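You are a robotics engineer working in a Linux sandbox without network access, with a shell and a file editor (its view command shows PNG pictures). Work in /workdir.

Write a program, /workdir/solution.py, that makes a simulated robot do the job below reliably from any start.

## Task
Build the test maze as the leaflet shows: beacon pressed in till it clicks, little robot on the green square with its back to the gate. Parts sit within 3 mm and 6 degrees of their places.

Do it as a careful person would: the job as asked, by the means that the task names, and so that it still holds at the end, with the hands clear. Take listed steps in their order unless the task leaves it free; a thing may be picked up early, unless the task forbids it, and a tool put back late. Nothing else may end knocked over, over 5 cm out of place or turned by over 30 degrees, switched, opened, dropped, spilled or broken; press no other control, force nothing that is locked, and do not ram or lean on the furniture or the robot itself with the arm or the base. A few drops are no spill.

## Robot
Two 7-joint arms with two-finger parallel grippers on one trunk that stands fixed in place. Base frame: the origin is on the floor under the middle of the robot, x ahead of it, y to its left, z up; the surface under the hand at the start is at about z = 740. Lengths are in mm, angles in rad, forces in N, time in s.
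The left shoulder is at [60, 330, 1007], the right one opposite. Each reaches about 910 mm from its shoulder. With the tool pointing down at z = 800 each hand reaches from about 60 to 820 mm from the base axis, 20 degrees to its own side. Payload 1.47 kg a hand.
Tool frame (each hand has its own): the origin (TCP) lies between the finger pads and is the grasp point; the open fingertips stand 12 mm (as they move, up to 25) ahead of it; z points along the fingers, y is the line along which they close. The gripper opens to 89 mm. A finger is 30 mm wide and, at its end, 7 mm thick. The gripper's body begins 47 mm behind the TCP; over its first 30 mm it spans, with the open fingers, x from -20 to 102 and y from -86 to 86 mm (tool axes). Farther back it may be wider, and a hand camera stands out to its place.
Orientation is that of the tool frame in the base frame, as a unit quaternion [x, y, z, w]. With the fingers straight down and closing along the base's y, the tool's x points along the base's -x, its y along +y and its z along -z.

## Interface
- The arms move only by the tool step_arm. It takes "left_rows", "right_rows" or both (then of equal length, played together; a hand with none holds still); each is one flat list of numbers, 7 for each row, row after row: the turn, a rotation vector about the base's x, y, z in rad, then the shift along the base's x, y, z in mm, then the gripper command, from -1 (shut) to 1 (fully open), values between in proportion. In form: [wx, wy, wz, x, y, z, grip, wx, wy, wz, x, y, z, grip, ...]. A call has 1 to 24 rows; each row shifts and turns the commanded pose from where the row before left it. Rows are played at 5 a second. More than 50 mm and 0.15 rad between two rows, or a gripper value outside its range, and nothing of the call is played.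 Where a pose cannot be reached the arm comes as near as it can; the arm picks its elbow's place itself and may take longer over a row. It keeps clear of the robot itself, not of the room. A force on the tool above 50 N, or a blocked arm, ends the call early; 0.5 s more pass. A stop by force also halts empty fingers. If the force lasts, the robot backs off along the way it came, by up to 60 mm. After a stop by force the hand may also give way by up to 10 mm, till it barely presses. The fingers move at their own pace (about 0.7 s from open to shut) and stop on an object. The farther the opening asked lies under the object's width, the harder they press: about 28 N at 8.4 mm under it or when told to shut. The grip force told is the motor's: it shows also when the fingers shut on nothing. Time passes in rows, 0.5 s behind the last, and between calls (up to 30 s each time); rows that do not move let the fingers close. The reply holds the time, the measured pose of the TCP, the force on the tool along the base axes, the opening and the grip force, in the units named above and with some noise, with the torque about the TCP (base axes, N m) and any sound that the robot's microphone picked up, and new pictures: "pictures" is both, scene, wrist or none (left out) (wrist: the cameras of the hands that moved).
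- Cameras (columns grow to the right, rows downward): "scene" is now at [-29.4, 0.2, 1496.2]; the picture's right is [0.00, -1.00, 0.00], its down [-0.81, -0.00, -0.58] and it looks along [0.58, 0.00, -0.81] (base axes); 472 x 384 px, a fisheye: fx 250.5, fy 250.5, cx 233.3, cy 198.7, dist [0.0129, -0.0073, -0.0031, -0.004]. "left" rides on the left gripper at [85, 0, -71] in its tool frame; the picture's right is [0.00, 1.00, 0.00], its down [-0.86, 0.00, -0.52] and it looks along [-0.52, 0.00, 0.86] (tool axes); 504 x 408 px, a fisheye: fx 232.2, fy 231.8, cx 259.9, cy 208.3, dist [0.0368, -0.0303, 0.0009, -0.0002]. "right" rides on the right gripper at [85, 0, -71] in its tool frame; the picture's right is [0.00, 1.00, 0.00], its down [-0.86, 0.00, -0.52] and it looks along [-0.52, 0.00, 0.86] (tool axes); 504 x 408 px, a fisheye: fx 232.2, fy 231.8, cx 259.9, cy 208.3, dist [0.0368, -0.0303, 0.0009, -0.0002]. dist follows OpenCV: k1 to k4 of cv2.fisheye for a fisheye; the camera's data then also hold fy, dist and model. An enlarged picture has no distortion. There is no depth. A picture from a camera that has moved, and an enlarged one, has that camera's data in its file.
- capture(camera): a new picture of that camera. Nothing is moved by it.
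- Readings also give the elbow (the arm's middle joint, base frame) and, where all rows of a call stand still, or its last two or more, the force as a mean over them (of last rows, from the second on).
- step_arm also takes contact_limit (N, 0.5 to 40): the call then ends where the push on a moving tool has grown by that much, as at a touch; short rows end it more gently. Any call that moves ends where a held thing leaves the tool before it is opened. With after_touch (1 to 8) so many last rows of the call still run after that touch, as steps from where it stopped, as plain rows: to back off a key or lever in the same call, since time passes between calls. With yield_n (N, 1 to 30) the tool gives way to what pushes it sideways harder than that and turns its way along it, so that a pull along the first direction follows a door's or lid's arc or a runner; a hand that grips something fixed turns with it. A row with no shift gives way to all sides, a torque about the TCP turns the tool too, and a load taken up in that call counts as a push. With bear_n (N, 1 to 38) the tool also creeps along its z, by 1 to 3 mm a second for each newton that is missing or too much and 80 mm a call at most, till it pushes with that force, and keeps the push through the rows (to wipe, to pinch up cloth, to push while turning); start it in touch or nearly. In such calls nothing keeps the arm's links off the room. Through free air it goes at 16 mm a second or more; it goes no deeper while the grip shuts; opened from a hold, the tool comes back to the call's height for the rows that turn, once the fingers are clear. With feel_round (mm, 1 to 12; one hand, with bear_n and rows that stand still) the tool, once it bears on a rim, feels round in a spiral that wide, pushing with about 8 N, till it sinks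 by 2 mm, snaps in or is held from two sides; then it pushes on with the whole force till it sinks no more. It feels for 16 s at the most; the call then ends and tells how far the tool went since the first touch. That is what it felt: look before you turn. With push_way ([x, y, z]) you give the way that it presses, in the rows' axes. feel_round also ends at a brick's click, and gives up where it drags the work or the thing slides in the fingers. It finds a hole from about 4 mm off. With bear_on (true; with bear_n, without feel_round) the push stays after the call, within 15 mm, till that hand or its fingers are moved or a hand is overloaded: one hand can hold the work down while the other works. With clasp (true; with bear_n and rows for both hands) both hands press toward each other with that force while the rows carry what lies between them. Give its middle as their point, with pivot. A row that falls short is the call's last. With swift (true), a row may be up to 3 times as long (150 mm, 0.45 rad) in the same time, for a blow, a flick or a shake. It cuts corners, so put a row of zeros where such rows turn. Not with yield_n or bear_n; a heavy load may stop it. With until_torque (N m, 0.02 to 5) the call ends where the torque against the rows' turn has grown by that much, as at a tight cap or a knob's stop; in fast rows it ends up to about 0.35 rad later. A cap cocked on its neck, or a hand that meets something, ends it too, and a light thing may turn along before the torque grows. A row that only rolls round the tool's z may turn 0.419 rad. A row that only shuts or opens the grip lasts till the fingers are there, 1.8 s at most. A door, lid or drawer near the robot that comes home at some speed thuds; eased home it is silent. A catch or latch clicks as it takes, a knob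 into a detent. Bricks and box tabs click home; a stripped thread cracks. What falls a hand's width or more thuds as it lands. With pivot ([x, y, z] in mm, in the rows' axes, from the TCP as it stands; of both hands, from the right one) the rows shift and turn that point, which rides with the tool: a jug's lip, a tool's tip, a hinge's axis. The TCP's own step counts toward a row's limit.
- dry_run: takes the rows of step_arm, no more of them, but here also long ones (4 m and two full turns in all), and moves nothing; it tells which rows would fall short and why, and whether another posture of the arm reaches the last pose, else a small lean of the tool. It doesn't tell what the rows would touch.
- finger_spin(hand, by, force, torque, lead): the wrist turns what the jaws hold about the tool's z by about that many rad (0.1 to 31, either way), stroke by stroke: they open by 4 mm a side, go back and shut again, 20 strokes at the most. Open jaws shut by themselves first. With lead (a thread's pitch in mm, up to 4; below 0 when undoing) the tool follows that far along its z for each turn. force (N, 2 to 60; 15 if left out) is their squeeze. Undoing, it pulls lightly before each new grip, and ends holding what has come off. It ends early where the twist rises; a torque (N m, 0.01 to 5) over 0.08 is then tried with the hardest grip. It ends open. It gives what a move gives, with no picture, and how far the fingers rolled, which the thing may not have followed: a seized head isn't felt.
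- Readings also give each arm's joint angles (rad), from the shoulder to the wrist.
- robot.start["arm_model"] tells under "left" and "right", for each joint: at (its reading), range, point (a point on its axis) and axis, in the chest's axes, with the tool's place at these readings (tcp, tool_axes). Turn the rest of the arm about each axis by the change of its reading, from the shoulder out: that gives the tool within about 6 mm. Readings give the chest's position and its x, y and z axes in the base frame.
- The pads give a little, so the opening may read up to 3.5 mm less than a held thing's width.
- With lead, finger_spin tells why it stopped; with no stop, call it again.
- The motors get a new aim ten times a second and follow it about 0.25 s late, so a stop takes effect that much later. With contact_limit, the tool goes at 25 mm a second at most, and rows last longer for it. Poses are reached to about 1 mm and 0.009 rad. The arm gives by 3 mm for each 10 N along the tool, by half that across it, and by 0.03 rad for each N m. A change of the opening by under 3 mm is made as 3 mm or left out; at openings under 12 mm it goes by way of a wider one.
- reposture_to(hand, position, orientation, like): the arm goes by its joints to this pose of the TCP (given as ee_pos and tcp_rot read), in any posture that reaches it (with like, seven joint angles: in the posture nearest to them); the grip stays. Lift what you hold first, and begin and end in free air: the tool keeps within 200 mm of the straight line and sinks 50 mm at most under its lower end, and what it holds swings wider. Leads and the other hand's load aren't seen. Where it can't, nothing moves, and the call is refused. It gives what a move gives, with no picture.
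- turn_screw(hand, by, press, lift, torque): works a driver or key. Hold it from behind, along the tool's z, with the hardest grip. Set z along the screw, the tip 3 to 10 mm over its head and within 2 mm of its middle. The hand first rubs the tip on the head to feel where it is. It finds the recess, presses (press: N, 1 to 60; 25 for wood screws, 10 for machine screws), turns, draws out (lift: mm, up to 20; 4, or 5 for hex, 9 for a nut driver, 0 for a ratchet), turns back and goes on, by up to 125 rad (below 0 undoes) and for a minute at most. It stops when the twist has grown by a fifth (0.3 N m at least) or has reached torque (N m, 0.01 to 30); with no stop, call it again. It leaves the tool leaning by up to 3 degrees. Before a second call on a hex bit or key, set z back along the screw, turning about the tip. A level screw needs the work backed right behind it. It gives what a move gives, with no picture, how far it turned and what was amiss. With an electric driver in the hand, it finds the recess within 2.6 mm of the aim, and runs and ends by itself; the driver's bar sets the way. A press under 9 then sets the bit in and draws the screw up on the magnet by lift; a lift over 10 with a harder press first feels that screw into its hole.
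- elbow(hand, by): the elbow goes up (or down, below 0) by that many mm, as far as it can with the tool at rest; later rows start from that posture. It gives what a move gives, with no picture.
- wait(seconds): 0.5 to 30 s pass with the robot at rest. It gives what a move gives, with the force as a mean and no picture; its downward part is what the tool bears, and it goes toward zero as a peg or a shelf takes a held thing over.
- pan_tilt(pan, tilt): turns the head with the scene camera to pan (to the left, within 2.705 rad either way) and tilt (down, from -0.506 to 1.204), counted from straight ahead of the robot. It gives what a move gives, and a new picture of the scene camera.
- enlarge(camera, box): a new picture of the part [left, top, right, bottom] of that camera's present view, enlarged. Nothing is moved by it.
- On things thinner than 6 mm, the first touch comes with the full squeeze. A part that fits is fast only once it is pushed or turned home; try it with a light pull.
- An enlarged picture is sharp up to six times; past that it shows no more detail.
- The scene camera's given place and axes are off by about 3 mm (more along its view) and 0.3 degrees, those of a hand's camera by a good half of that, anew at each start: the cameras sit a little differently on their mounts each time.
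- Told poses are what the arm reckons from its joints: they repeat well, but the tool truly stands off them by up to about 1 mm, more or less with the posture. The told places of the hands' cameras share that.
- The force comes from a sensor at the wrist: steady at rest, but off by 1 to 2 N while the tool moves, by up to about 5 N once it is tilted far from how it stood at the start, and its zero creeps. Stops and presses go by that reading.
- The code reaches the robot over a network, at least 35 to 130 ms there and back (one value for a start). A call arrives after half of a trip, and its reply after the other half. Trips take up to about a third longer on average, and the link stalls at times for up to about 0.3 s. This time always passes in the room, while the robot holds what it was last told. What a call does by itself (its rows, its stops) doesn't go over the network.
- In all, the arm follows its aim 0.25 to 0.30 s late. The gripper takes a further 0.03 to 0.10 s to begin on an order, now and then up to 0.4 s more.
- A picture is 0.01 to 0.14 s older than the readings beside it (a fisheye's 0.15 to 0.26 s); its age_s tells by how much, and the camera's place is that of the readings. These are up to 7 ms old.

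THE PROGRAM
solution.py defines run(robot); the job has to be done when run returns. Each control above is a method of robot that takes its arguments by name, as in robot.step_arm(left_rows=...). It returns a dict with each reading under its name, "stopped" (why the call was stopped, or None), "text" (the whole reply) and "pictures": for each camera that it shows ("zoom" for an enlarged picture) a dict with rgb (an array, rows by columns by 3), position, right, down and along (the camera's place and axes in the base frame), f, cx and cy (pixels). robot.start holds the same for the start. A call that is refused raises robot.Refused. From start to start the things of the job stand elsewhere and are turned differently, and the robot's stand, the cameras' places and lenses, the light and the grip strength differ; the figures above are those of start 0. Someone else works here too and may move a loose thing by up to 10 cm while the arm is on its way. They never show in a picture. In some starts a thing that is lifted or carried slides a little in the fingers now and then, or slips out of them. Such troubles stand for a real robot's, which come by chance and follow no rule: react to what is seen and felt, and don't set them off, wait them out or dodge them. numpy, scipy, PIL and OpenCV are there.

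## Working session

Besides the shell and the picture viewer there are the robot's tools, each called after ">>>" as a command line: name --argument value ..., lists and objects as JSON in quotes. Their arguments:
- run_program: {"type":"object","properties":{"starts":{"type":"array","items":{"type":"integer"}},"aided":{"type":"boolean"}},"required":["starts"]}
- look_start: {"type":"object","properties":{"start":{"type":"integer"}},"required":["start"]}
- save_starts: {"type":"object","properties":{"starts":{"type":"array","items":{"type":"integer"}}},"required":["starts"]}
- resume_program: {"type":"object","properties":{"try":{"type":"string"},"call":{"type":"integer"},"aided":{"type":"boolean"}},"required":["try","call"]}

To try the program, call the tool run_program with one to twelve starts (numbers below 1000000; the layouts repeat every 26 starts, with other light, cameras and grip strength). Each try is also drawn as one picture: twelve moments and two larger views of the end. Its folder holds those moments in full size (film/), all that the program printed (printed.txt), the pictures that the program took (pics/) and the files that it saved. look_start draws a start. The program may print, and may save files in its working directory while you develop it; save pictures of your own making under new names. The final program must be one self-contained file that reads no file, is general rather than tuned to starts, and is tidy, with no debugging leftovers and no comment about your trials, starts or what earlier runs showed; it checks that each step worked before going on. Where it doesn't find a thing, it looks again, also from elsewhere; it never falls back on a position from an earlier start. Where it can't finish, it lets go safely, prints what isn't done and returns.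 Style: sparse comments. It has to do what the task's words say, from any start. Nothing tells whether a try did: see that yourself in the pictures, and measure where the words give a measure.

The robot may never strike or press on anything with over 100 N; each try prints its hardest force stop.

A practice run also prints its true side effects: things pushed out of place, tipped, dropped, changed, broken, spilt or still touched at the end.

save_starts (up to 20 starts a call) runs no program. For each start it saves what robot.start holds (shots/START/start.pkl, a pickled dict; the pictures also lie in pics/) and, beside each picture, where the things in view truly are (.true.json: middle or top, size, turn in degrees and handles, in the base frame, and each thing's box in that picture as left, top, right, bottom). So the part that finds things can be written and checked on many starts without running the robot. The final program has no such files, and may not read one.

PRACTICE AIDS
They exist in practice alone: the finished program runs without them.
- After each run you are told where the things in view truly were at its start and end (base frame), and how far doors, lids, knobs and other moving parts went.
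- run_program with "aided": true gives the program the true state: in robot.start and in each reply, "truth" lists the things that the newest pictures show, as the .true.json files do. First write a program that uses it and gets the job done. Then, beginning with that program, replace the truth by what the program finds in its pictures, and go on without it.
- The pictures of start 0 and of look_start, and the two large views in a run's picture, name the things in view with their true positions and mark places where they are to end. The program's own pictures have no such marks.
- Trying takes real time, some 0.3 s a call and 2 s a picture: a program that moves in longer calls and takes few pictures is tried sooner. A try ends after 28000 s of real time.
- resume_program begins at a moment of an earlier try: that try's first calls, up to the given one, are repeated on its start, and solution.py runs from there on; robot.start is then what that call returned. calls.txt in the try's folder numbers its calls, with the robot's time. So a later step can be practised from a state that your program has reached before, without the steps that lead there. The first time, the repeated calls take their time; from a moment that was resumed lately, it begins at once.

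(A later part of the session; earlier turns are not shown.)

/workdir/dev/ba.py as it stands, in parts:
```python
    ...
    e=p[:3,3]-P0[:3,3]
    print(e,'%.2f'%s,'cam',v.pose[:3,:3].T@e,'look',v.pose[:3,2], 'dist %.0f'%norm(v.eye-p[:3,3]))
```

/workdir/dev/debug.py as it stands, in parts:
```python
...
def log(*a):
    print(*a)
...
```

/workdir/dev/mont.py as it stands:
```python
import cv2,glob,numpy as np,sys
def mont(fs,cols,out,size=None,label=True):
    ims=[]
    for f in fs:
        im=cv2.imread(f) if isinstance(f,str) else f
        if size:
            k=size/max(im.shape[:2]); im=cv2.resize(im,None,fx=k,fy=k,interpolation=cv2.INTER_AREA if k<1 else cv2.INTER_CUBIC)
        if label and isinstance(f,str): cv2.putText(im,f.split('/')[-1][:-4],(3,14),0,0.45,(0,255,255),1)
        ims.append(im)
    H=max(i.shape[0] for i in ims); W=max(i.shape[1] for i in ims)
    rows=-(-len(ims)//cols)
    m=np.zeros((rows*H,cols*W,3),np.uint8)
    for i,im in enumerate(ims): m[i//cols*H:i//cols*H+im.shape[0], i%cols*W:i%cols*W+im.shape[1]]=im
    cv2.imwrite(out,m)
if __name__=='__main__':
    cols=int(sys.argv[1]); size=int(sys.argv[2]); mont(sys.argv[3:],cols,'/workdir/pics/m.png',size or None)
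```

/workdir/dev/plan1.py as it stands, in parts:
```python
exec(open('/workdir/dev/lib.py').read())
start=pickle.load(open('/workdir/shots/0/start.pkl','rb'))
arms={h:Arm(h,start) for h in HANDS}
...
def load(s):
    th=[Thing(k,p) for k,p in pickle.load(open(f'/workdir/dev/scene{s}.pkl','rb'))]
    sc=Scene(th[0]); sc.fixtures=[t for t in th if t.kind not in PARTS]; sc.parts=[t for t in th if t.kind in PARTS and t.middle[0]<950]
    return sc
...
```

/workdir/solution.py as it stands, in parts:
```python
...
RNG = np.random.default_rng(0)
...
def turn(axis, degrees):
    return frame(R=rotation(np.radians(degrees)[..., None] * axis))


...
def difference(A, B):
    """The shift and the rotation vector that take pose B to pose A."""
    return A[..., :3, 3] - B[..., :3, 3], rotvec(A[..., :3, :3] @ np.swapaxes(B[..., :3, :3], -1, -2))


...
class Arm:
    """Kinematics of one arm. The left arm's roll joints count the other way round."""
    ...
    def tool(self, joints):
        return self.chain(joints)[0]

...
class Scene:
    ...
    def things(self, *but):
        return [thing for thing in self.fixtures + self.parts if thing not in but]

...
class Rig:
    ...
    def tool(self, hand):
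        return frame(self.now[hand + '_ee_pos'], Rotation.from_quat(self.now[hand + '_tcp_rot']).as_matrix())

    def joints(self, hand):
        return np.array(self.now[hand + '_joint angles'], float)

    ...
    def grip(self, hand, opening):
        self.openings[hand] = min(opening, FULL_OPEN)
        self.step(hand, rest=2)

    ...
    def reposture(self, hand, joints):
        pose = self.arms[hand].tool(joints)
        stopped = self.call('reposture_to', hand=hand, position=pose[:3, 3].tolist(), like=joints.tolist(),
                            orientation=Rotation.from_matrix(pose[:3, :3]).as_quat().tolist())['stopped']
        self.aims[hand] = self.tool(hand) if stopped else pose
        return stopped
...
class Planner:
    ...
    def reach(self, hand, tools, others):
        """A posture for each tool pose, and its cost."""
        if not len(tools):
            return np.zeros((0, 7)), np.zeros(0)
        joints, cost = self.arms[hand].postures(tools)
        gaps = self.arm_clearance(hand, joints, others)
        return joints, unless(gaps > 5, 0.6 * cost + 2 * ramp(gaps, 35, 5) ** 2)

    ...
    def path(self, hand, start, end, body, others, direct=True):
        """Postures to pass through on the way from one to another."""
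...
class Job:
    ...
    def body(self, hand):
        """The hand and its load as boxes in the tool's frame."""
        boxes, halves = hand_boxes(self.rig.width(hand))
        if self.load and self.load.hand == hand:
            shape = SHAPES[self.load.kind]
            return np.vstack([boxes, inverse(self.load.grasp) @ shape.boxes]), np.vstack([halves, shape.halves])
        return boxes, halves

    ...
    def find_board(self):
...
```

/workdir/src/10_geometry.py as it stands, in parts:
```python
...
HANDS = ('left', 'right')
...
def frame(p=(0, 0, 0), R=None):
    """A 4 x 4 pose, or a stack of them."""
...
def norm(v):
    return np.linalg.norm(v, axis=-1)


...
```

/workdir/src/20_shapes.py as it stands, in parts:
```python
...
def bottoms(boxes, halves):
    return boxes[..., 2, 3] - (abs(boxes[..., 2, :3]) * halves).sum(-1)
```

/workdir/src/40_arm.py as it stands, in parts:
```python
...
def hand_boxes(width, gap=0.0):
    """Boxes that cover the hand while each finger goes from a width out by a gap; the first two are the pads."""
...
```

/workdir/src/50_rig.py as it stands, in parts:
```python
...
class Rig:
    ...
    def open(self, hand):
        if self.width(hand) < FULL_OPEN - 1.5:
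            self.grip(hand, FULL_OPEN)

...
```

```bash
cd /workdir; grep -v "^  board\|^   \[k" runs/015_start0/printed.txt | cut -c1-200 | sed -n 1,140p
```

```text
survey [615.45   0.4  754.41] [('robot at [538, 496, 766]', 0, 0.31), ('beacon at [434, 416, 751]', 90, 0.62), ('gate at [464, -304, 758]', 0, 0.61), ('wall at [479, -211, 758]', 0, 0.76), ('wall at [
MOVE post at [561, 421, 762] [('left', 16, 0.2)] 28.0
  seen [ 1.36 -0.05  0.25] [ 0.01 -0.02  0.91] 0.72
  descend False [-0.3   0.5  -0.24]
  seen [ 0.87 -0.03  0.26] [0.01 0.   0.58] 0.82
  descend False [ 0.08 -0.2  -0.45]
  grip 16.0 [-0.5  0.7  0. ]
  load 1.5 [-0.24 -0.02  0.34] [0.  0.  0.1] 0.73 0.15
  load 4 [-0.38 -0.02  0.51] [0.   0.13 0.11] 0.74 0.16
  load 8 [ 3.04 -0.04  2.73] [-0.14 35.38 -0.08] 0.46 0.11
 aim [  1.67   0.16 -85.57] [-0.01  0.05  0.08]
  descend False [-0.2   0.38 -0.65]
  load 1.5 [ 0.45 -0.03 -0.55] [ 0.   -0.32  0.1 ] 0.92 0.34
 aim [-0.52  0.11 -0.82] [ 0.07 -0.29  0.18]
 seat 0 [ 0.02 -0.03  0.57] [-1.1  1.   1.1] True False
  release 5.0 26.0
 placed [ 0.47 -0.22  0.87] [-0.13  0.19  0.03] 0.95
MOVE post at [638, 398, 762] [('left', 16, 0.2)] 88.0
  seen [ 0.02  0.02 -0.01] [-0.   -0.01 -0.31] 0.75
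  descend False [ 0.3  0.4 -0.1]
  seen [-0.12 -0.16 -0.02] [-0.01  0.02  0.18] 0.80
  descend False [-0.28 -0.43 -0.09]
  grip 16.0 [-0.1  0.3  0.3]
  load 1.5 [-0.1   0.    0.02] [-0.2   0.33 -0.2 ] 0.88 0.17
 aim [  0.53  -0.11 -86.24] [ 0.21  0.17 -0.17]
  descend False [-0.19 -0.05 -0.03]
  load 1.5 [-0.03  0.01  0.04] [ 0.02 -0.03 -0.06] 0.93 0.36
 aim [-0.24 -0.14  0.06] [-0.05  0.06 -0.14]
 seat 0 [ 0.05 -0.21 -0.19] [-6.   3.3 11.6] False False
  release 5.0 26.0
 placed [ 0.17 -0.34  0.63] [0.01 0.29 0.  ] 0.95
MOVE post at [440, 303, 762] [('left', 16, 0.3)] 127.5
  seen [-0.56 -0.08  0.02] [-0.   -0.    0.31] 0.66
  descend False [ 0.06  0.16 -0.17]
  seen [-0.96 -0.1   0.12] [ 0.01 -0.   -0.01] 0.77
  descend False [-0.06  0.17 -0.48]
  grip 16.0 [-0.7  0.3  0.4]
  load 1.5 [-0.09 -0.05  0.27] [-0.04  0.34  0.01] 0.84 0.22
 aim [  0.26  -0.22 -86.12] [0.05 0.47 0.06]
  descend False [-0.23 -0.06 -0.58]
  load 1.5 [ 0.1   0.03 -0.14] [-0.07 -0.18 -0.07] 0.95 0.34
 aim [-0.31  0.24 -0.12] [ 0.03 -0.3  -0.08]
 seat 0 [ 0.37 -0.09  0.24] [-0.7  0.5  0.3] True False
  release 5.0 26.0
 placed [ 0.32 -0.45  0.71] [-0.    0.17 -0.12] 0.97
MOVE post at [746, 239, 762] [('left', 16, 0.3)] 170.3
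  seen [ 0.62  0.22 -0.01] [ 0.02  0.   -0.09] 0.74
  descend False [ 0.16 -0.16 -0.07]
  seen [ 0.01 -0.04  0.12] [0.01 0.03 0.35] 0.79
  descend False [-0.66  0.07 -0.4 ]
  grip 16.4 [0.2 0.6 0.4]
  load 1.5 [-1.48 -0.06  0.4 ] [-0.02 -0.18 -0.97] 0.86 0.23
 aim [  1.34  -0.71 -85.56] [ 0.14 -0.15 -1.01]
  descend False [-0.47 -0.24 -1.03]
  load 1.5 [-0.13  0.08  0.18] [ 0.    0.15 -0.15] 0.93 0.45
 aim [0.09 0.31 0.16] [ 0.2   0.16 -0.17]
 seat 0 [-0.06 -0.45 -0.29] [-5.6  3.6 10.4] False False
  release 5.0 26.5
 placed [ 0.35 -0.03  0.8 ] [ 0.    0.27 -0.29] 0.91
MOVE post at [414, 236, 762] [('right', 16, 0.3)] 226.2
  seen [-2.02  0.05  0.04] [ 0.01  0.01 -0.93] 0.65
  descend False [ 0.21 -0.2  -0.1 ]
  seen [-1.82  0.17  0.14] [-0.    0.01 -0.78] 0.75
  descend False [-0.48 -0.62  0.5 ]
  grip 16.0 [-0.1 -0.4  0.9]
      >> stopped (right hand): the held thing left the tool; the commanded pose is now the measured one
The post slipped out.
survey [615.68   0.14 753.48] [('robot at [529, 498, 765]', 0, 0.66), ('beacon at [434, 416, 750]', 90, 0.67), ('gate at [464, -304, 757]', 0, 0.61), ('wall at [480, -211, 756]', 2, 0.83), ('wall at [
MOVE post at [532, -69, 762] [('right', 16, 4.9)] 292.9
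  seen [0.22 0.57 1.22] [-0.58  0.48 -0.24] 0.70
  descend False [ 0.15 -0.27 -0.19]
  seen [ 0.53 -0.07  1.06] [-0.82  0.07 -0.08] 0.71
  descend False [-0.1   0.16 -0.3 ]
  grip 16.0 [1.4 0.3 0.8]
  load 1.5 [ 0.54 -0.1   2.58] [ 0.35  2.74 -0.03] 0.84 0.63
 aim [ -0.91   0.4  -82.91] [-2.72 -0.06 -0.27]
  descend False [ 0.03  0.09 -0.49]
  load 1.5 [-0.05  0.05  0.15] [ 0.24  0.09 -0.15] 0.85 0.63
 aim [-0.1   0.2   0.42] [-0.11 -0.09 -0.25]
 seat 0 [ 0.73  0.49 -0.22] [-3.7 -2.1 14.7] False False
  release 5.0 26.0
 placed [ 0.49 -0.5   1.06] [-0.11  0.04  0.21] 0.91
MOVE post at [501, 357, 745] [('left', 16, 8.9)] 359.3
MOVE post at [707, 224, 761] [('left', 16, 0.3)] 372.8
  seen [0.   0.35 0.06] [ 0.    0.   -0.53] 0.73
  descend False [ 0.18 -0.15 -0.27]
  seen [-0.05  0.    0.38] [ 0.    0.01 -0.61] 0.78
  descend False [-0.36  0.59 -1.09]
  grip 16.4 [-0.4  0.7  0.1]
  load 1.5 [-1.   -0.03  0.97] [-0.05  0.68  0.62] 0.90 0.18
 aim [  1.97   0.07 -84.56] [-0.03  0.62  0.58]
  descend False [ 0.05  0.22 -0.48]
  load 1.5 [ 0.63 -0.03 -0.73] [ 0.05 -0.32  0.39] 0.97 0.44
 aim [-1.02 -0.02 -0.99] [-0.04 -0.42  0.33]
 seat 0 [-0.12 -0.36 -0.09] [-6.1  5.1 10.9] False False
  release 5.0 26.5
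 placed [ 0.28 -0.36  1.  ] [-0.12  0.28  0.08] 0.82
MOVE beacon at [435, 417, 750] [('left', 24, 5.8)] 433.5
A pose is out of reach.
MOVE beacon at [435, 417, 750] [('left', 24, 5.4)] 433.5
  seen [ 1.13 -0.92 -0.03] [-0.33 -0.    0.21] 0.71
  descend False [ 0.09  0.4  -0.43]
  seen [9.53 0.6  0.73] [0.48 0.06 0.65] 0.44
  descend False [ 0.34  0.29 -0.59]
  grip 23.9 [0.4 0.4 0.1]
      >> stopped in row 9 (left hand): the held thing left the tool; the commanded pose is now the measured one
The beacon slipped out.
MOVE wall at [556, -19, 785] [('left', 10, 1.8)] 466.7
survey [615.99   0.4  753.95] [('robot at [529, 498, 765]', 0, 0.72), ('beacon at [478, 434, 751]', 90, 0.66), ('gate at [465, -304, 757]', 0, 0.64), ('wall at [480, -210, 757]', 0, 0.77), ('wall at [
MOVE beacon at [478, 434, 751] [('left', 24, 4.5)] 513.8
  seen [ 2.16 -0.04 -0.26] [ 0.76  0.06 -0.05] 0.67
  descend False [-0.25 -0.11 -0.97]
  seen [ 1.64  0.03 -0.52] [ 0.03 -0.02  0.11] 0.76
MOVE beacon at [480, 434, 750] [('left', 24, 4.2)] 538.4
  seen [ 0.22  0.09 -4.4 ] [-0.2   0.52 -0.02] 0.83
MOVE beacon at [480, 434, 746] [('left', 24, 6.1)] 543.5
  seen [-0.23 -0.22 -0.64] [ 0.39 -0.52 -0.14] 0.83
  descend False [0.26 0.4  0.77]
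  seen [-0.4  -0.45  4.32] [ 0.33 -0.52 -0.16] 0.77
  descend False [-0.29  0.39  0.71]
  grip 23.9 [ 0.3  0.4 -0.3]
refused it found no way there; nothing moved
refused it found no way there; nothing moved
refused it found no way there; nothing moved
refused it found no way there; nothing moved
The arm refuses the way.
refused it found no way there; nothing moved
refused it found no way there; nothing moved
refused it found no way there; nothing moved
refused it found no way there; nothing moved
The arm refuses the way.
refused it found no way there; nothing moved
refused it found no way there; nothing moved
refused it found no way there; nothing moved
refused it found no way there; nothing moved
The arm refuses the way.
refused it found no way there; nothing moved
refused it found no way there; nothing moved
refused it found no way there; nothing moved
refused it found no way there; nothing moved
```

View /workdir/runs/015_start0/film.png

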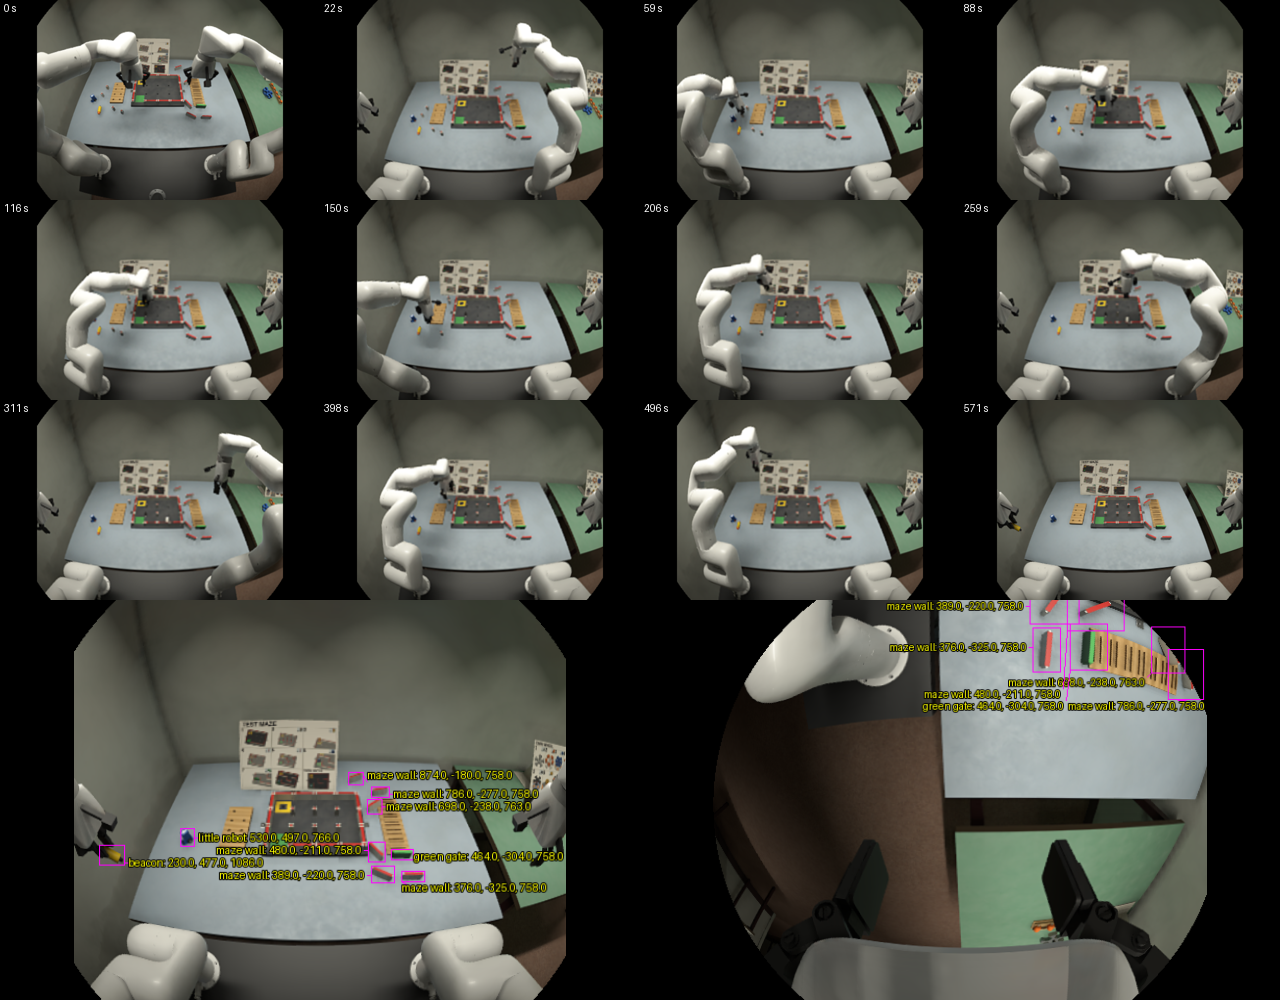

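```bash
cd /workdir && grep -n "\[k0[2-6]\|slipped\|MOVE" runs/015_start0/printed.txt | sed -n 1,70p | cut -c1-100 | tr '\n' ';' | cut -c1-3000; echo; python3 - <<'E'
exec(open('/workdir/dev/lib.py').read())
L=pickle.load(open('runs/015_start0/log.pkl','rb'))
for i in list(range(345,356))+list(range(372,len(L))):
    n,kw,r=L[i]
    if n=='reposture_to':
        T=frame(kw['position'],Rotation.from_quat(kw['orientation']).as_matrix())
        print(i,n,np.array(kw['position']),'z',T[:3,2],'like',np.array(kw['like']),r if isinstance(r,str) else 'ok')
    elif isinstance(r,dict): print(i,n,np.array(r['left_ee_pos']),np.array(r['left_joint angles']))
E
```

```text
8:MOVE post at [561, 421, 762] [('left', 16, 0.2)] 28.0;34:MOVE post at [638, 398, 762] [('left', 16, 0.2)] 88.0;58:MOVE post at [440, 303, 762] [('left', 16, 0.3)] 127.5;73:   [k020 load c113];75:   [k021 aim c113];81:   [k022 placed c120];82:MOVE post at [746, 239, 762] [('left', 16, 0.3)] 170.3;83:   [k023 inspect c123];86:   [k024 inspect c126];91:   [k025 load c135];93:   [k026 aim c135];97:   [k027 load c139];99:   [k028 aim c139];105:   [k029 placed c146];106:MOVE post at [414, 236, 762] [('right', 16, 0.3)] 226.2;107:   [k030 inspect c152];110:   [k031 inspect c155];115:The post slipped out.;116:   [k032 inspect c164];122:   [k033 survey c203];124:MOVE post at [532, -69, 762] [('right', 16, 4.9)] 292.9;125:   [k034 inspect c207];128:   [k035 inspect c210];133:   [k036 load c219];135:   [k037 aim c219];139:   [k038 load c223];141:   [k039 aim c223];147:   [k040 placed c230];148:MOVE post at [501, 357, 745] [('left', 16, 8.9)] 359.3;149:   [k041 inspect c235];150:   [k042 inspect c238];151:MOVE post at [707, 224, 761] [('left', 16, 0.3)] 372.8;152:   [k043 inspect c241];155:   [k044 inspect c244];160:   [k045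 load c253];162:   [k046 aim c253];166:   [k047 load c257];168:   [k048 aim c257];174:   [k049 placed c264];175:MOVE beacon at [435, 417, 750] [('left', 24, 5.8)] 433.5;177:MOVE beacon at [435, 417, 750] [('left', 24, 5.4)] 433.5;178:   [k050 inspect c268];181:   [k051 inspect c271];186:The beacon slipped out.;187:   [k052 inspect c281];188:MOVE wall at [556, -19, 785] [('left', 10, 1.8)] 466.7;189:   [k053 inspect c284];190:   [k054 inspect c289];196:   [k055 survey c327];198:MOVE beacon at [478, 434, 751] [('left', 24, 4.5)] 513.8;199:   [k056 inspect c331];202:   [k057 inspect c334];204:MOVE beacon at [480, 434, 750] [('left', 24, 4.2)] 538.4;205:   [k058 inspect c338];207:MOVE beacon at [480, 434, 746] [('left', 24, 6.1)] 543.5;208:   [k059 inspect c341];211:   [k060 inspect c344];

345 step_arm [455.  432.3 800.3] [ 0.2   0.05 -0.43  2.6   2.67  0.23 -2.77]
346 step_arm [455.  432.3 800.3] [ 0.2   0.05 -0.43  2.6   2.67  0.23 -2.77]
347 step_arm [454.2 432.  775.1] [ 0.2   0.14 -0.43  2.6   2.71  0.33 -2.79]
348 step_arm [454.2 432.  775.1] [ 0.2   0.14 -0.43  2.6   2.71  0.33 -2.79]
349 step_arm [454.8 432.2 880.9] [ 0.32 -0.21 -0.46  2.57  2.43 -0.06 -2.52]
350 reposture_to [674.75 126.55 905.72] z [ 0.76  0.   -0.65] like [ 0.12  0.38  0.19  1.95 -1.7   0.28 -1.29] it found no way there; nothing moved
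351 reposture_to [650.79 313.35 937.86] z [ 0.61 -0.06 -0.79] like [ 0.23  0.15 -0.17  2.25  0.4   0.09 -1.88] it found no way there; nothing moved
352 reposture_to [640.37 268.93 976.04] z [ 0.64 -0.12 -0.76] like [ 0.22  0.05 -0.09  2.28  0.35  0.12 -1.95] it found no way there; nothing moved
353 reposture_to [ 658.4   323.64 1004.56] z [ 0.71 -0.04 -0.7 ] like [ 0.19  0.04 -0.14  2.26  0.32  0.05 -1.88] it found no way there; nothing moved
354 reposture_to [579.04 132.28 942.83] z [ 0.4  -0.69 -0.61] like [ 0.27  0.08 -0.06  2.24  1.44  0.64 -2.46] it found no way there; nothing moved
355 reposture_to [566.64 132.4  915.88] z [ 0.36 -0.7  -0.62] like [ 0.26  0.11 -0.06  2.27  1.46  0.67 -2.47] it found no way there; nothing moved
372 reposture_to [574.56 102.62 960.73] z [ 0.37 -0.72 -0.59] like [ 0.29  0.07 -0.03  2.22  1.41  0.65 -2.46] it found no way there; nothing moved
373 reposture_to [559.73 107.31 936.32] z [ 0.33 -0.71 -0.62] like [ 0.27  0.08 -0.02  2.25  1.4   0.67 -2.47] it found no way there; nothing moved
374 reposture_to [ 506.88  327.37 1148.1 ] z [ 0.66 -0.64 -0.39] like [ 0.14 -0.56 -0.4   2.41  1.08  0.86 -2.2 ] it found no way there; nothing moved
375 reposture_to [ 501.81  317.89 1122.98] z [ 0.63 -0.68 -0.37] like [ 0.15 -0.55 -0.42  2.46  1.14  0.87 -2.23] it found no way there; nothing moved
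376 reposture_to [ 505.19  329.97 1140.21] z [ 0.65 -0.61 -0.45] like [ 0.11 -0.56 -0.36  2.41  1.    0.83 -2.21] ok
377 reposture_to [ 230.  480. 1120.] z [ 0.  0. -1.] like [-0.03 -0.91 -0.34  2.25 -0.28  1.77 -1.87] ok
```

```bash
cd /workdir && python3 - <<'E'
import pickle
s=pickle.load(open('shots/0/start.pkl','rb'))
import numpy as np
def plain(o):
    if isinstance(o,dict): return {k:plain(v) for k,v in o.items()}
    if isinstance(o,np.ndarray): return o.tolist()
    return o
open('dev/model.py','w').write('MODEL=%r\n'%plain({k:s[k] for k in ('arm_model','chest position')}))
E
cat > dev/t5.py <<'E'
def run(robot):
    np.set_printoptions(precision=2, suppress=True, linewidth=200)
    arm=Arm('left',MODEL)
    q0=np.array(robot.start['left_joint angles'])
    print(q0)
    def go(q):
        T=arm.tool(q)
        try:
            r=robot.reposture_to(hand='left',position=T[:3,3].tolist(),like=q.tolist(),orientation=Rotation.from_matrix(T[:3,:3]).as_quat().tolist())
            return np.array(r['left_joint angles']), r['stopped']
        except robot.Refused as e:
            return None, str(e)
    for d in ([0,0,0,0,-0.3,0,0.3],[0,0,0,0,-0.8,0,0.8],[0,0,0,0,-1.5,0,1.5],[0,0,0,0,-0.5,0,0],[0,0,0,0,-1.2,0,0],[0,0,0,0,0,0,1.2],[0,0,0,-0.3,0,0,0],[0,0,0,0,0,0.6,0],[0,0.3,0.4,-0.3,0,0,0],[0,0.3,0.4,-0.3,-1,0,0],[0,0.3,0.4,-0.3,0,0.7,0]):
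        q,t=go(q0+d)
        print(d,'->',None if q is None else q-q0,t,arm.tool(q0+d)[:3,3])
        if q is not None:
            b,t=go(q0)
            print('    back',None if b is None else b-q0,t)
            if b is None: break
E
cat src/*.py dev/model.py dev/t5.py > solution.py; python3 dev/mont.py 3 500 runs/015_start0/k032* runs/015_start0/k052* runs/015_start0/k05[0178]*
```

```text
(no output)
```

>>> resume_program --try "runs/015_start0" --call 349

```text
start 0: the program ran to its end; ended at 594 s after 20 calls; force stops 0; side effects: maze beacon is still touched; picture: runs/016_start0/film.png
truly, at the start (base frame, mm): maze post middle [413.0, 236.0, 763.0], turned 91.0 degrees; maze post middle [562.0, 420.0, 763.0], turned -31.0 degrees; maze post middle [638.0, 397.0, 763.0], turned -11.0 degrees; maze post middle [707.0, 224.0, 763.0], turned 160.0 degrees; maze post middle [746.0, 238.0, 763.0], turned -23.0 degrees; maze post middle [439.0, 303.0, 763.0], turned 137.0 degrees; maze wall middle [389.0, -220.0, 758.0], turned 60.0 degrees; maze wall middle [698.0, -238.0, 763.0], turned -59.0 degrees; maze wall middle [874.0, -180.0, 758.0], turned 118.0 degrees; maze wall middle [480.0, -211.0, 758.0], turned 35.0 degrees; maze wall middle [376.0, -325.0, 758.0], turned 87.0 degrees; maze wall middle [786.0, -277.0, 758.0], turned -78.0 degrees; green gate middle [464.0, -304.0, 758.0], turned -93.0 degrees; little robot middle [530.0, 497.0, 766.0], turned 47.0 degrees; beacon middle [435.0, 416.0, 752.0], turned -176.0 degrees; post holder middle [600.0, 300.0, 748.0], turned -90.0 degrees
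truly, at the end (base frame, mm): maze post middle [658.0, -84.0, 768.0], turned -180.0 degrees; maze post middle [574.0, 84.0, 768.0], turned 0.0 degrees; maze post middle [658.0, 84.0, 768.0], turned 0.0 degrees; maze post middle [574.0, -84.0, 768.0], turned 90.0 degrees; maze post middle [658.0, 0.0, 768.0], turned 0.0 degrees; maze post middle [574.0, 0.0, 768.0], turned -180.0 degrees; maze wall middle [389.0, -220.0, 758.0], turned 60.0 degrees; maze wall middle [698.0, -238.0, 763.0], turned -59.0 degrees; maze wall middle [874.0, -180.0, 758.0], turned 118.0 degrees; maze wall middle [480.0, -211.0, 758.0], turned 35.0 degrees; maze wall middle [376.0, -325.0, 758.0], turned 87.0 degrees; maze wall middle [786.0, -277.0, 758.0], turned -78.0 degrees; green gate middle [464.0, -304.0, 758.0], turned -93.0 degrees; little robot middle [530.0, 497.0, 766.0], turned 47.0 degrees; beacon middle [479.0, 434.0, 857.0], turned 96.0 degrees; post holder middle [600.0, 300.0, 748.0], turned -90.0 degrees
[ 0.32 -0.21 -0.46  2.57  2.43 -0.06 -2.52]
[0, 0, 0, 0, -0.3, 0, 0.3] -> [-0.06  0.    0.07  0.01 -0.37  0.01  0.38] None [467.15 452.69 893.59]
    back [-0.07  0.    0.09  0.02 -0.09  0.01  0.11] None
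[0, 0, 0, 0, -0.8, 0, 0.8] -> [ 0.   -0.   -0.    0.   -0.82  0.    0.81] None [495.85 472.99 921.65]
    back [-0.07  0.    0.09  0.02 -0.08  0.01  0.11] None
[0, 0, 0, 0, -1.5, 0, 1.5] -> [ 0.02 -0.   -0.02  0.   -1.52 -0.01  1.51] None [540.73 464.8  964.14]
    back [-0.14  0.    0.15  0.02 -0.08  0.02  0.11] None
[0, 0, 0, 0, -0.5, 0, 0] -> [-0.09  0.01  0.09  0.   -0.49  0.02 -0.  ] None [477.67 463.21 903.98]
    back [-0.06  0.    0.08  0.02 -0.1   0.01  0.13] None
[0, 0, 0, 0, -1.2, 0, 0] -> None it found no way there; nothing moved [521.98 473.64 946.58]
[0, 0, 0, 0, 0, 0, 1.2] -> [-0.08  0.    0.09  0.01 -0.04  0.01  1.26] None [454.8  431.97 881.09]
    back [-0.08  0.    0.1   0.02 -0.11  0.01  0.14] None
[0, 0, 0, -0.3, 0, 0, 0] -> [-0.1   0.01  0.1  -0.29 -0.03  0.02  0.04] None [ 557.62  458.84 1019.66]
    back [-0.1   0.    0.12  0.03 -0.11  0.02  0.15] None
[0, 0, 0, 0, 0, 0.6, 0] -> [-0.06  0.01  0.06  0.   -0.    0.6   0.02] None [556.36 352.25 962.49]
    back [-0.11  0.    0.13  0.02 -0.08  0.02  0.1 ] None
[0, 0.3, 0.4, -0.3, 0, 0, 0] -> [ 0.01  0.31  0.4  -0.3  -0.   -0.    0.  ] None [554.75 262.2  884.65]
    back [-0.07  0.    0.09  0.03 -0.11  0.01  0.14] None
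[0, 0.3, 0.4, -0.3, -1, 0, 0] -> None it found no way there; nothing moved [618.63 276.56 942.18]
[0, 0.3, 0.4, -0.3, 0, 0.7, 0] -> [ 0.03  0.3   0.37 -0.3  -0.    0.7   0.01] None [618.45 125.02 976.78]
    back [-0.08  0.    0.09  0.02 -0.06  0.01  0.09] None
```

View /workdir/pics/m.png

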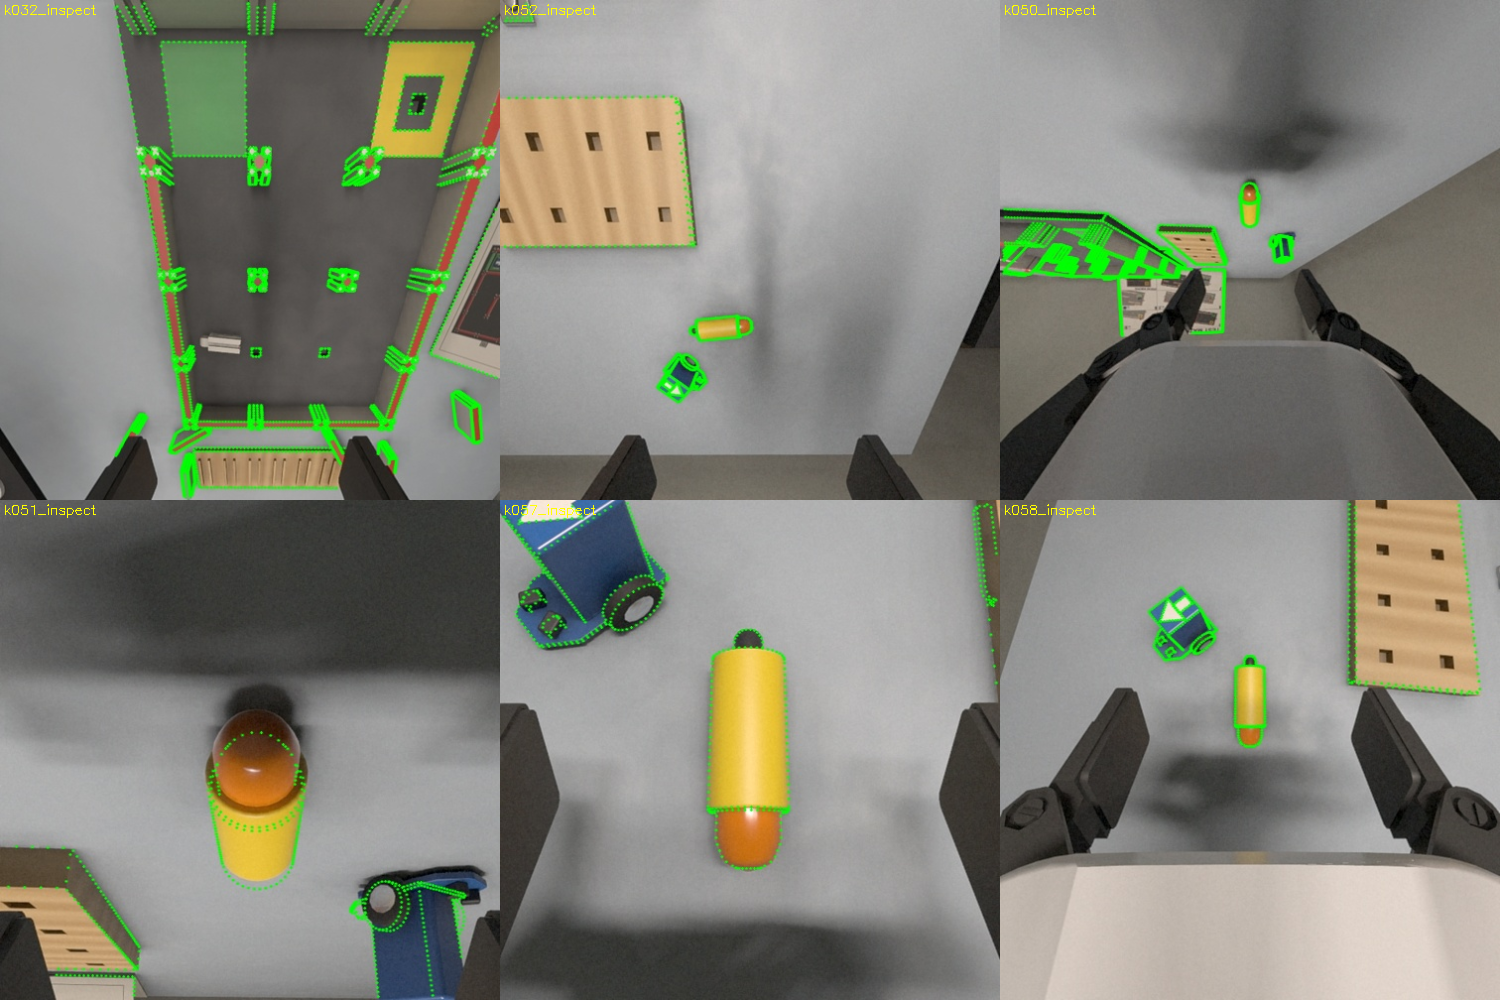

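```bash
cd /workdir && cat > dev/c14.py <<'E'
exec(open('/workdir/dev/lib.py').read())
start=pickle.load(open('/workdir/shots/0/start.pkl','rb'))
arms={h:Arm(h,start) for h in HANDS}
def report(tag,h,a,b,ok):
    s=np.linspace(0,1,41)[:,None]; T=arms[h].tool(a+s*(b-a)); g=T[:,2,:3]
    ang=lambda u,v: np.degrees(np.arccos(np.clip(u@v,-1,1)))
    boxes,halves=hand_boxes(24); low=bottoms(T[:,None]@boxes,halves).min(1)
    P=T[:,:3,3]; off=norm(P-(P[0]+s*(P[-1]-P[0]))).max()
    print(tag,'OK ' if ok else 'REF','g end %.0f max %.0f minends %.0f'%(ang(g[-1],g[0]),ang(g,g[0]).max(),np.minimum(ang(g,g[0]),ang(g,g[-1])).max()),'ztilt %.0f %.0f max %.0f'%(ang(g[0],-Z),ang(g[-1],-Z),ang(g,-Z).max()),'low %.0f %.0f min %.0f'%(low[0],low[-1],low.min()),'off %.0f'%off,'dist %.0f'%norm(P[-1]-P[0]),'y0 %.2f ymax %.2f'%(g[-1,1],abs(g[:,1]).max()))
q0=np.array([0.32,-0.21,-0.46,2.57,2.43,-0.06,-2.52])
for d,ok in (([0,0,0,0,-0.3,0,0.3],1),([0,0,0,0,-1.5,0,1.5],1),([0,0,0,0,-0.5,0,0],1),([0,0,0,0,-1.2,0,0],0),([0,0,0,0,0,0,1.2],1),([0,0,0,-0.3,0,0,0],1),([0,0,0,0,0,0.6,0],1),([0,0.3,0.4,-0.3,0,0,0],1),([0,0.3,0.4,-0.3,-1,0,0],0),([0,0.3,0.4,-0.3,0,0.7,0],1)):
    report('t','left',q0,q0+d,ok)
L=pickle.load(open('runs/015_start0/log.pkl','rb')); now=None
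for i,(n,kw,r) in enumerate(L):
    if n=='reposture_to' and i>349: report(i,kw['hand'],np.array(now[kw['hand']+'_joint angles']),np.array(kw['like']),isinstance(r,dict))
    if isinstance(r,dict) and 'left_ee_pos' in r: now=r
E
python3 dev/c14.py
```

```text
t OK  g end 1 max 1 minends 0 ztilt 41 42 max 42 low 853 866 min 853 off 1 dist 27 y0 -0.00 ymax 0.00
t OK  g end 5 max 5 minends 2 ztilt 41 46 max 46 low 853 937 min 853 off 24 dist 124 y0 -0.01 ymax 0.01
t OK  g end 20 max 20 minends 10 ztilt 41 42 max 42 low 853 871 min 853 off 3 dist 45 y0 -0.33 ymax 0.33
t REF g end 46 max 46 minends 24 ztilt 41 45 max 45 low 853 914 min 853 off 16 dist 102 y0 -0.66 ymax 0.66
t OK  g end 43 max 43 minends 22 ztilt 41 41 max 41 low 853 848 min 848 off 0 dist 0 y0 0.61 ymax 0.61
t OK  g end 17 max 17 minends 9 ztilt 41 58 max 58 low 853 995 min 853 off 7 dist 175 y0 -0.00 ymax 0.00
t OK  g end 32 max 32 minends 16 ztilt 41 71 max 71 low 853 934 min 853 off 12 dist 153 y0 0.20 ymax 0.20
t OK  g end 6 max 6 minends 3 ztilt 41 42 max 42 low 853 855 min 853 off 19 dist 197 y0 -0.09 ymax 0.09
t REF g end 44 max 44 minends 22 ztilt 41 45 max 45 low 853 909 min 853 off 33 dist 234 y0 -0.65 ymax 0.65
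t OK  g end 35 max 35 minends 17 ztilt 41 75 max 75 low 853 942 min 853 off 41 dist 361 y0 0.12 ymax 0.12
350 REF g end 90 max 90 minends 56 ztilt 41 49 max 49 low 852 866 min 852 off 119 dist 377 y0 -0.00 ymax 0.64
351 REF g end 51 max 51 minends 28 ztilt 41 38 max 44 low 852 906 min 852 off 57 dist 236 y0 -0.61 ymax 0.61
352 REF g end 55 max 55 minends 30 ztilt 41 40 max 45 low 852 945 min 852 off 60 dist 265 y0 -0.65 ymax 0.65
353 REF g end 58 max 58 minends 31 ztilt 41 46 max 46 low 852 973 min 852 off 58 dist 262 y0 -0.71 ymax 0.71
354 REF g end 23 max 23 minends 12 ztilt 41 53 max 55 low 852 910 min 852 off 73 dist 330 y0 -0.35 ymax 0.35
355 REF g end 20 max 20 minends 10 ztilt 41 52 max 53 low 852 884 min 852 off 74 dist 322 y0 -0.30 ymax 0.30
356 REF g end 20 max 22 minends 11 ztilt 41 48 max 52 low 852 876 min 852 off 82 dist 329 y0 -0.34 ymax 0.35
357 REF g end 22 max 23 minends 12 ztilt 41 50 max 53 low 852 894 min 852 off 70 dist 308 y0 -0.37 ymax 0.37
358 REF g end 23 max 24 minends 12 ztilt 41 51 max 55 low 852 905 min 852 off 88 dist 366 y0 -0.37 ymax 0.38
359 REF g end 24 max 25 minends 14 ztilt 41 50 max 54 low 852 900 min 852 off 88 dist 370 y0 -0.40 ymax 0.40
360 REF g end 27 max 27 minends 15 ztilt 41 53 max 57 low 852 937 min 852 off 84 dist 345 y0 -0.44 ymax 0.44
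361 REF g end 18 max 20 minends 9 ztilt 41 49 max 53 low 852 877 min 852 off 96 dist 381 y0 -0.28 ymax 0.30
362 REF g end 22 max 23 minends 12 ztilt 41 53 max 55 low 852 910 min 852 off 72 dist 328 y0 -0.35 ymax 0.35
363 REF g end 16 max 18 minends 8 ztilt 41 51 max 53 low 852 866 min 852 off 78 dist 326 y0 -0.23 ymax 0.25
364 REF g end 22 max 22 minends 12 ztilt 41 50 max 53 low 852 893 min 852 off 65 dist 300 y0 -0.35 ymax 0.35
365 REF g end 20 max 21 minends 11 ztilt 41 51 max 53 low 852 886 min 852 off 75 dist 321 y0 -0.31 ymax 0.31
366 REF g end 20 max 20 minends 11 ztilt 41 52 max 53 low 852 900 min 852 off 64 dist 303 y0 -0.31 ymax 0.31
367 REF g end 21 max 22 minends 11 ztilt 41 52 max 53 low 852 905 min 852 off 71 dist 343 y0 -0.33 ymax 0.33
368 REF g end 26 max 26 minends 14 ztilt 41 55 max 57 low 852 949 min 852 off 66 dist 316 y0 -0.39 ymax 0.39
369 REF g end 21 max 22 minends 11 ztilt 41 51 max 54 low 852 905 min 852 off 74 dist 325 y0 -0.34 ymax 0.34
370 REF g end 22 max 23 minends 12 ztilt 41 53 max 55 low 852 910 min 852 off 72 dist 328 y0 -0.35 ymax 0.35
371 REF g end 19 max 20 minends 10 ztilt 41 50 max 52 low 852 883 min 852 off 65 dist 304 y0 -0.30 ymax 0.30
372 REF g end 25 max 25 minends 14 ztilt 41 54 max 56 low 852 928 min 852 off 79 dist 359 y0 -0.39 ymax 0.39
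373 REF g end 22 max 23 minends 12 ztilt 41 52 max 54 low 852 903 min 852 off 79 dist 346 y0 -0.35 ymax 0.35
374 REF g end 37 max 37 minends 22 ztilt 41 67 max 72 low 852 1117 min 852 off 83 dist 291 y0 -0.49 ymax 0.49
375 REF g end 35 max 36 minends 20 ztilt 41 68 max 72 low 852 1093 min 852 off 80 dist 272 y0 -0.43 ymax 0.43
376 OK  g end 37 max 37 minends 23 ztilt 41 63 max 70 low 852 1108 min 852 off 84 dist 283 y0 -0.54 ymax 0.54
377 OK  g end 63 max 63 minends 31 ztilt 63 0 max 63 low 1107 1095 min 1085 off 56 dist 314 y0 -0.00 ymax 0.55
```

```bash
cd /workdir && cat > dev/t5.py <<'E'
def run(robot):
    np.set_printoptions(precision=2, suppress=True, linewidth=200)
    arm=Arm('left',MODEL)
    q0=np.array(robot.start['left_joint angles'])
    def go(q,like=True):
        T=arm.tool(q)
        try:
            r=robot.reposture_to(hand='left',position=T[:3,3].tolist(),orientation=Rotation.from_matrix(T[:3,:3]).as_quat().tolist(),**({'like':q.tolist()} if like else {}))
            return np.array(r['left_joint angles']), r['stopped']
        except robot.Refused as e:
            return None, str(e)
    def scan(q0):
        for d5 in (-0.7,-1.0,-1.4,-2.0):
            out=[]
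            for d7 in (-0.2,0.3,0.8,1.4):
                d=np.array([0,0,0,0,d5,0,d7])
                q,t=go(q0+d)
                out.append('REF ' if q is None else '%.2f'%abs(q-q0-d).max())
                if q is not None:
                    b,t=go(q0)
                    if b is None: out.append('noback'); print(out); return
            print(d5,out)
    scan(q0)
    d=np.array([0,0,0,0,-1.2,0,0]); T=arm.tool(q0+d); s,t=difference(T,arm.tool(q0))
    print(robot.dry_run(left_rows=[*t.tolist(),*s.tolist(),-0.7])['text'][-600:])
    q,t=go(q0+d,False); print('nolike',q,t)
    print(go(q0))
    q1=q0+[0,0,0,-0.4,0,0,0]; print('unfolded',go(q1)); scan(q1)
E
cat src/*.py dev/model.py dev/t5.py > solution.py
```

```text
(no output)
```

>>> resume_program --try "runs/015_start0" --call 349

```text
start 0: the program ran to its end; ended at 659 s after 57 calls; force stops 0; side effects: maze beacon on the floor; picture: runs/017_start0/film.png
truly, at the start (base frame, mm): maze post middle [413.0, 236.0, 763.0], turned 91.0 degrees; maze post middle [562.0, 420.0, 763.0], turned -31.0 degrees; maze post middle [638.0, 397.0, 763.0], turned -11.0 degrees; maze post middle [707.0, 224.0, 763.0], turned 160.0 degrees; maze post middle [746.0, 238.0, 763.0], turned -23.0 degrees; maze post middle [439.0, 303.0, 763.0], turned 137.0 degrees; maze wall middle [389.0, -220.0, 758.0], turned 60.0 degrees; maze wall middle [698.0, -238.0, 763.0], turned -59.0 degrees; maze wall middle [874.0, -180.0, 758.0], turned 118.0 degrees; maze wall middle [480.0, -211.0, 758.0], turned 35.0 degrees; maze wall middle [376.0, -325.0, 758.0], turned 87.0 degrees; maze wall middle [786.0, -277.0, 758.0], turned -78.0 degrees; green gate middle [464.0, -304.0, 758.0], turned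 -93.0 degrees; little robot middle [530.0, 497.0, 766.0], turned 47.0 degrees; beacon middle [435.0, 416.0, 752.0], turned -176.0 degrees; post holder middle [600.0, 300.0, 748.0], turned -90.0 degrees
truly, at the end (base frame, mm): maze wall middle [389.0, -220.0, 758.0], turned 60.0 degrees; maze wall middle [698.0, -238.0, 763.0], turned -59.0 degrees; maze wall middle [874.0, -180.0, 758.0], turned 118.0 degrees; maze wall middle [480.0, -211.0, 758.0], turned 35.0 degrees; maze wall middle [376.0, -325.0, 758.0], turned 87.0 degrees; maze wall middle [786.0, -277.0, 758.0], turned -78.0 degrees; green gate middle [464.0, -304.0, 758.0], turned -93.0 degrees; little robot middle [530.0, 497.0, 766.0], turned 47.0 degrees; beacon middle [274.0, 639.0, 12.0], turned 75.0 degrees; post holder middle [600.0, 300.0, 748.0], turned -90.0 degrees
-0.7 ['REF ', '0.06', '0.02', '0.04']
-1.0 ['REF ', '0.03', '0.04', '0.05']
-1.4 ['REF ', 'REF ', '0.05', '0.01']
-2.0 ['REF ', 'REF ', 'REF ', '0.01']
every row is in reach
nolike None it found no way there; nothing moved
(array([ 0.23, -0.21, -0.35,  2.59,  2.32, -0.05, -2.39]), None)
unfolded (array([ 0.23, -0.21, -0.37,  2.19,  2.34, -0.04, -2.41]), None)
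-0.7 ['0.05', '0.04', '0.02', '0.04']
-1.0 ['REF ', '0.04', '0.02', '0.06']
-1.4 ['REF ', '0.04', '0.03', '0.01']
-2.0 ['REF ', 'REF ', '0.83', '0.02']
```

```bash
cd /workdir && cat > dev/t5.py <<'E'
def log(*a): pass
def keep(*a): pass
def run(robot):
    import pickle
    job=Job(robot); job.find_board(); rig=job.rig; pl=job.planner; things=job.scene.things(); out=[]
    h='left'; arm=rig.arms[h]; rig.grip(h,24)
    q0=np.array([0.32,-0.21,-0.46,2.57,2.43,-0.06,-2.52])
    def go(q):
        a=rig.joints(h)
        try:
            rig.reposture(h,q); out.append((a,q,rig.joints(h))); return True
        except robot.Refused as e:
            out.append((a,q,None)); return False
    job.go(h,q0)
    for d5,d7 in ((-1,-0.2),(-1.4,0.3),(-2,0.3),(0,1.4),(0.4,1.4)):
        ok=go(q0+[0,0,0,0,d5,0,d7]); print(d5,d7,ok)
        if ok: job.go(h,q0)
    for n in range(110):
        p=RNG.uniform((350,-150,880),(720,500,960))
        T=frame(p)@turn(Z,RNG.uniform(0,360))@turn(Y,180+RNG.uniform(-40,70))
        q,c=pl.reach(h,T[None],things)
        if c[0]>3: continue
        try:
            for x in pl.path(h,rig.joints(h),q[0],job.body(h),things):
                if not go(x): break
        except Trouble: pass
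    pickle.dump(out,open('moves.pkl','wb'))
    print(len(out),sum(o[2] is None for o in out))
E
cat src/*.py dev/t5.py > solution.py
```

```text
(no output)
```

>>> run_program --starts '[0]'

```text
start 0: the program ran to its end; ended at 368 s after 134 calls; force stops 0; side effects: none; picture: runs/018_start0/film.png
truly, at the start (base frame, mm): maze post middle [413.0, 236.0, 763.0], turned 91.0 degrees; maze post middle [562.0, 420.0, 763.0], turned -31.0 degrees; maze post middle [638.0, 397.0, 763.0], turned -11.0 degrees; maze post middle [707.0, 224.0, 763.0], turned 160.0 degrees; maze post middle [746.0, 238.0, 763.0], turned -23.0 degrees; maze post middle [439.0, 303.0, 763.0], turned 137.0 degrees; maze wall middle [389.0, -220.0, 758.0], turned 60.0 degrees; maze wall middle [698.0, -238.0, 763.0], turned -59.0 degrees; maze wall middle [874.0, -180.0, 758.0], turned 118.0 degrees; maze wall middle [480.0, -211.0, 758.0], turned 35.0 degrees; maze wall middle [376.0, -325.0, 758.0], turned 87.0 degrees; maze wall middle [786.0, -277.0, 758.0], turned -78.0 degrees; green gate middle [464.0, -304.0, 758.0], turned -93.0 degrees; little robot middle [530.0, 497.0, 766.0], turned 47.0 degrees; beacon middle [435.0, 416.0, 752.0], turned -176.0 degrees; post holder middle [600.0, 300.0, 748.0], turned -90.0 degrees
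truly, at the end (base frame, mm): maze post middle [413.0, 236.0, 763.0], turned 91.0 degrees; maze post middle [562.0, 420.0, 763.0], turned -31.0 degrees; maze post middle [638.0, 397.0, 763.0], turned -11.0 degrees; maze post middle [707.0, 224.0, 763.0], turned 160.0 degrees; maze post middle [746.0, 238.0, 763.0], turned -23.0 degrees; maze post middle [439.0, 303.0, 763.0], turned 137.0 degrees; maze wall middle [389.0, -220.0, 758.0], turned 60.0 degrees; maze wall middle [698.0, -238.0, 763.0], turned -59.0 degrees; maze wall middle [874.0, -180.0, 758.0], turned 118.0 degrees; maze wall middle [480.0, -211.0, 758.0], turned 35.0 degrees; maze wall middle [376.0, -325.0, 758.0], turned 87.0 degrees; maze wall middle [786.0, -277.0, 758.0], turned -78.0 degrees; green gate middle [464.0, -304.0, 758.0], turned -93.0 degrees; little robot middle [530.0, 497.0, 766.0], turned 47.0 degrees; beacon middle [435.0, 416.0, 752.0], turned -176.0 degrees; post holder middle [600.0, 300.0, 748.0], turned -90.0 degrees
-1 -0.2 True
-1.4 0.3 True
-2 0.3 True
0 1.4 True
0.4 1.4 True
115 0
```

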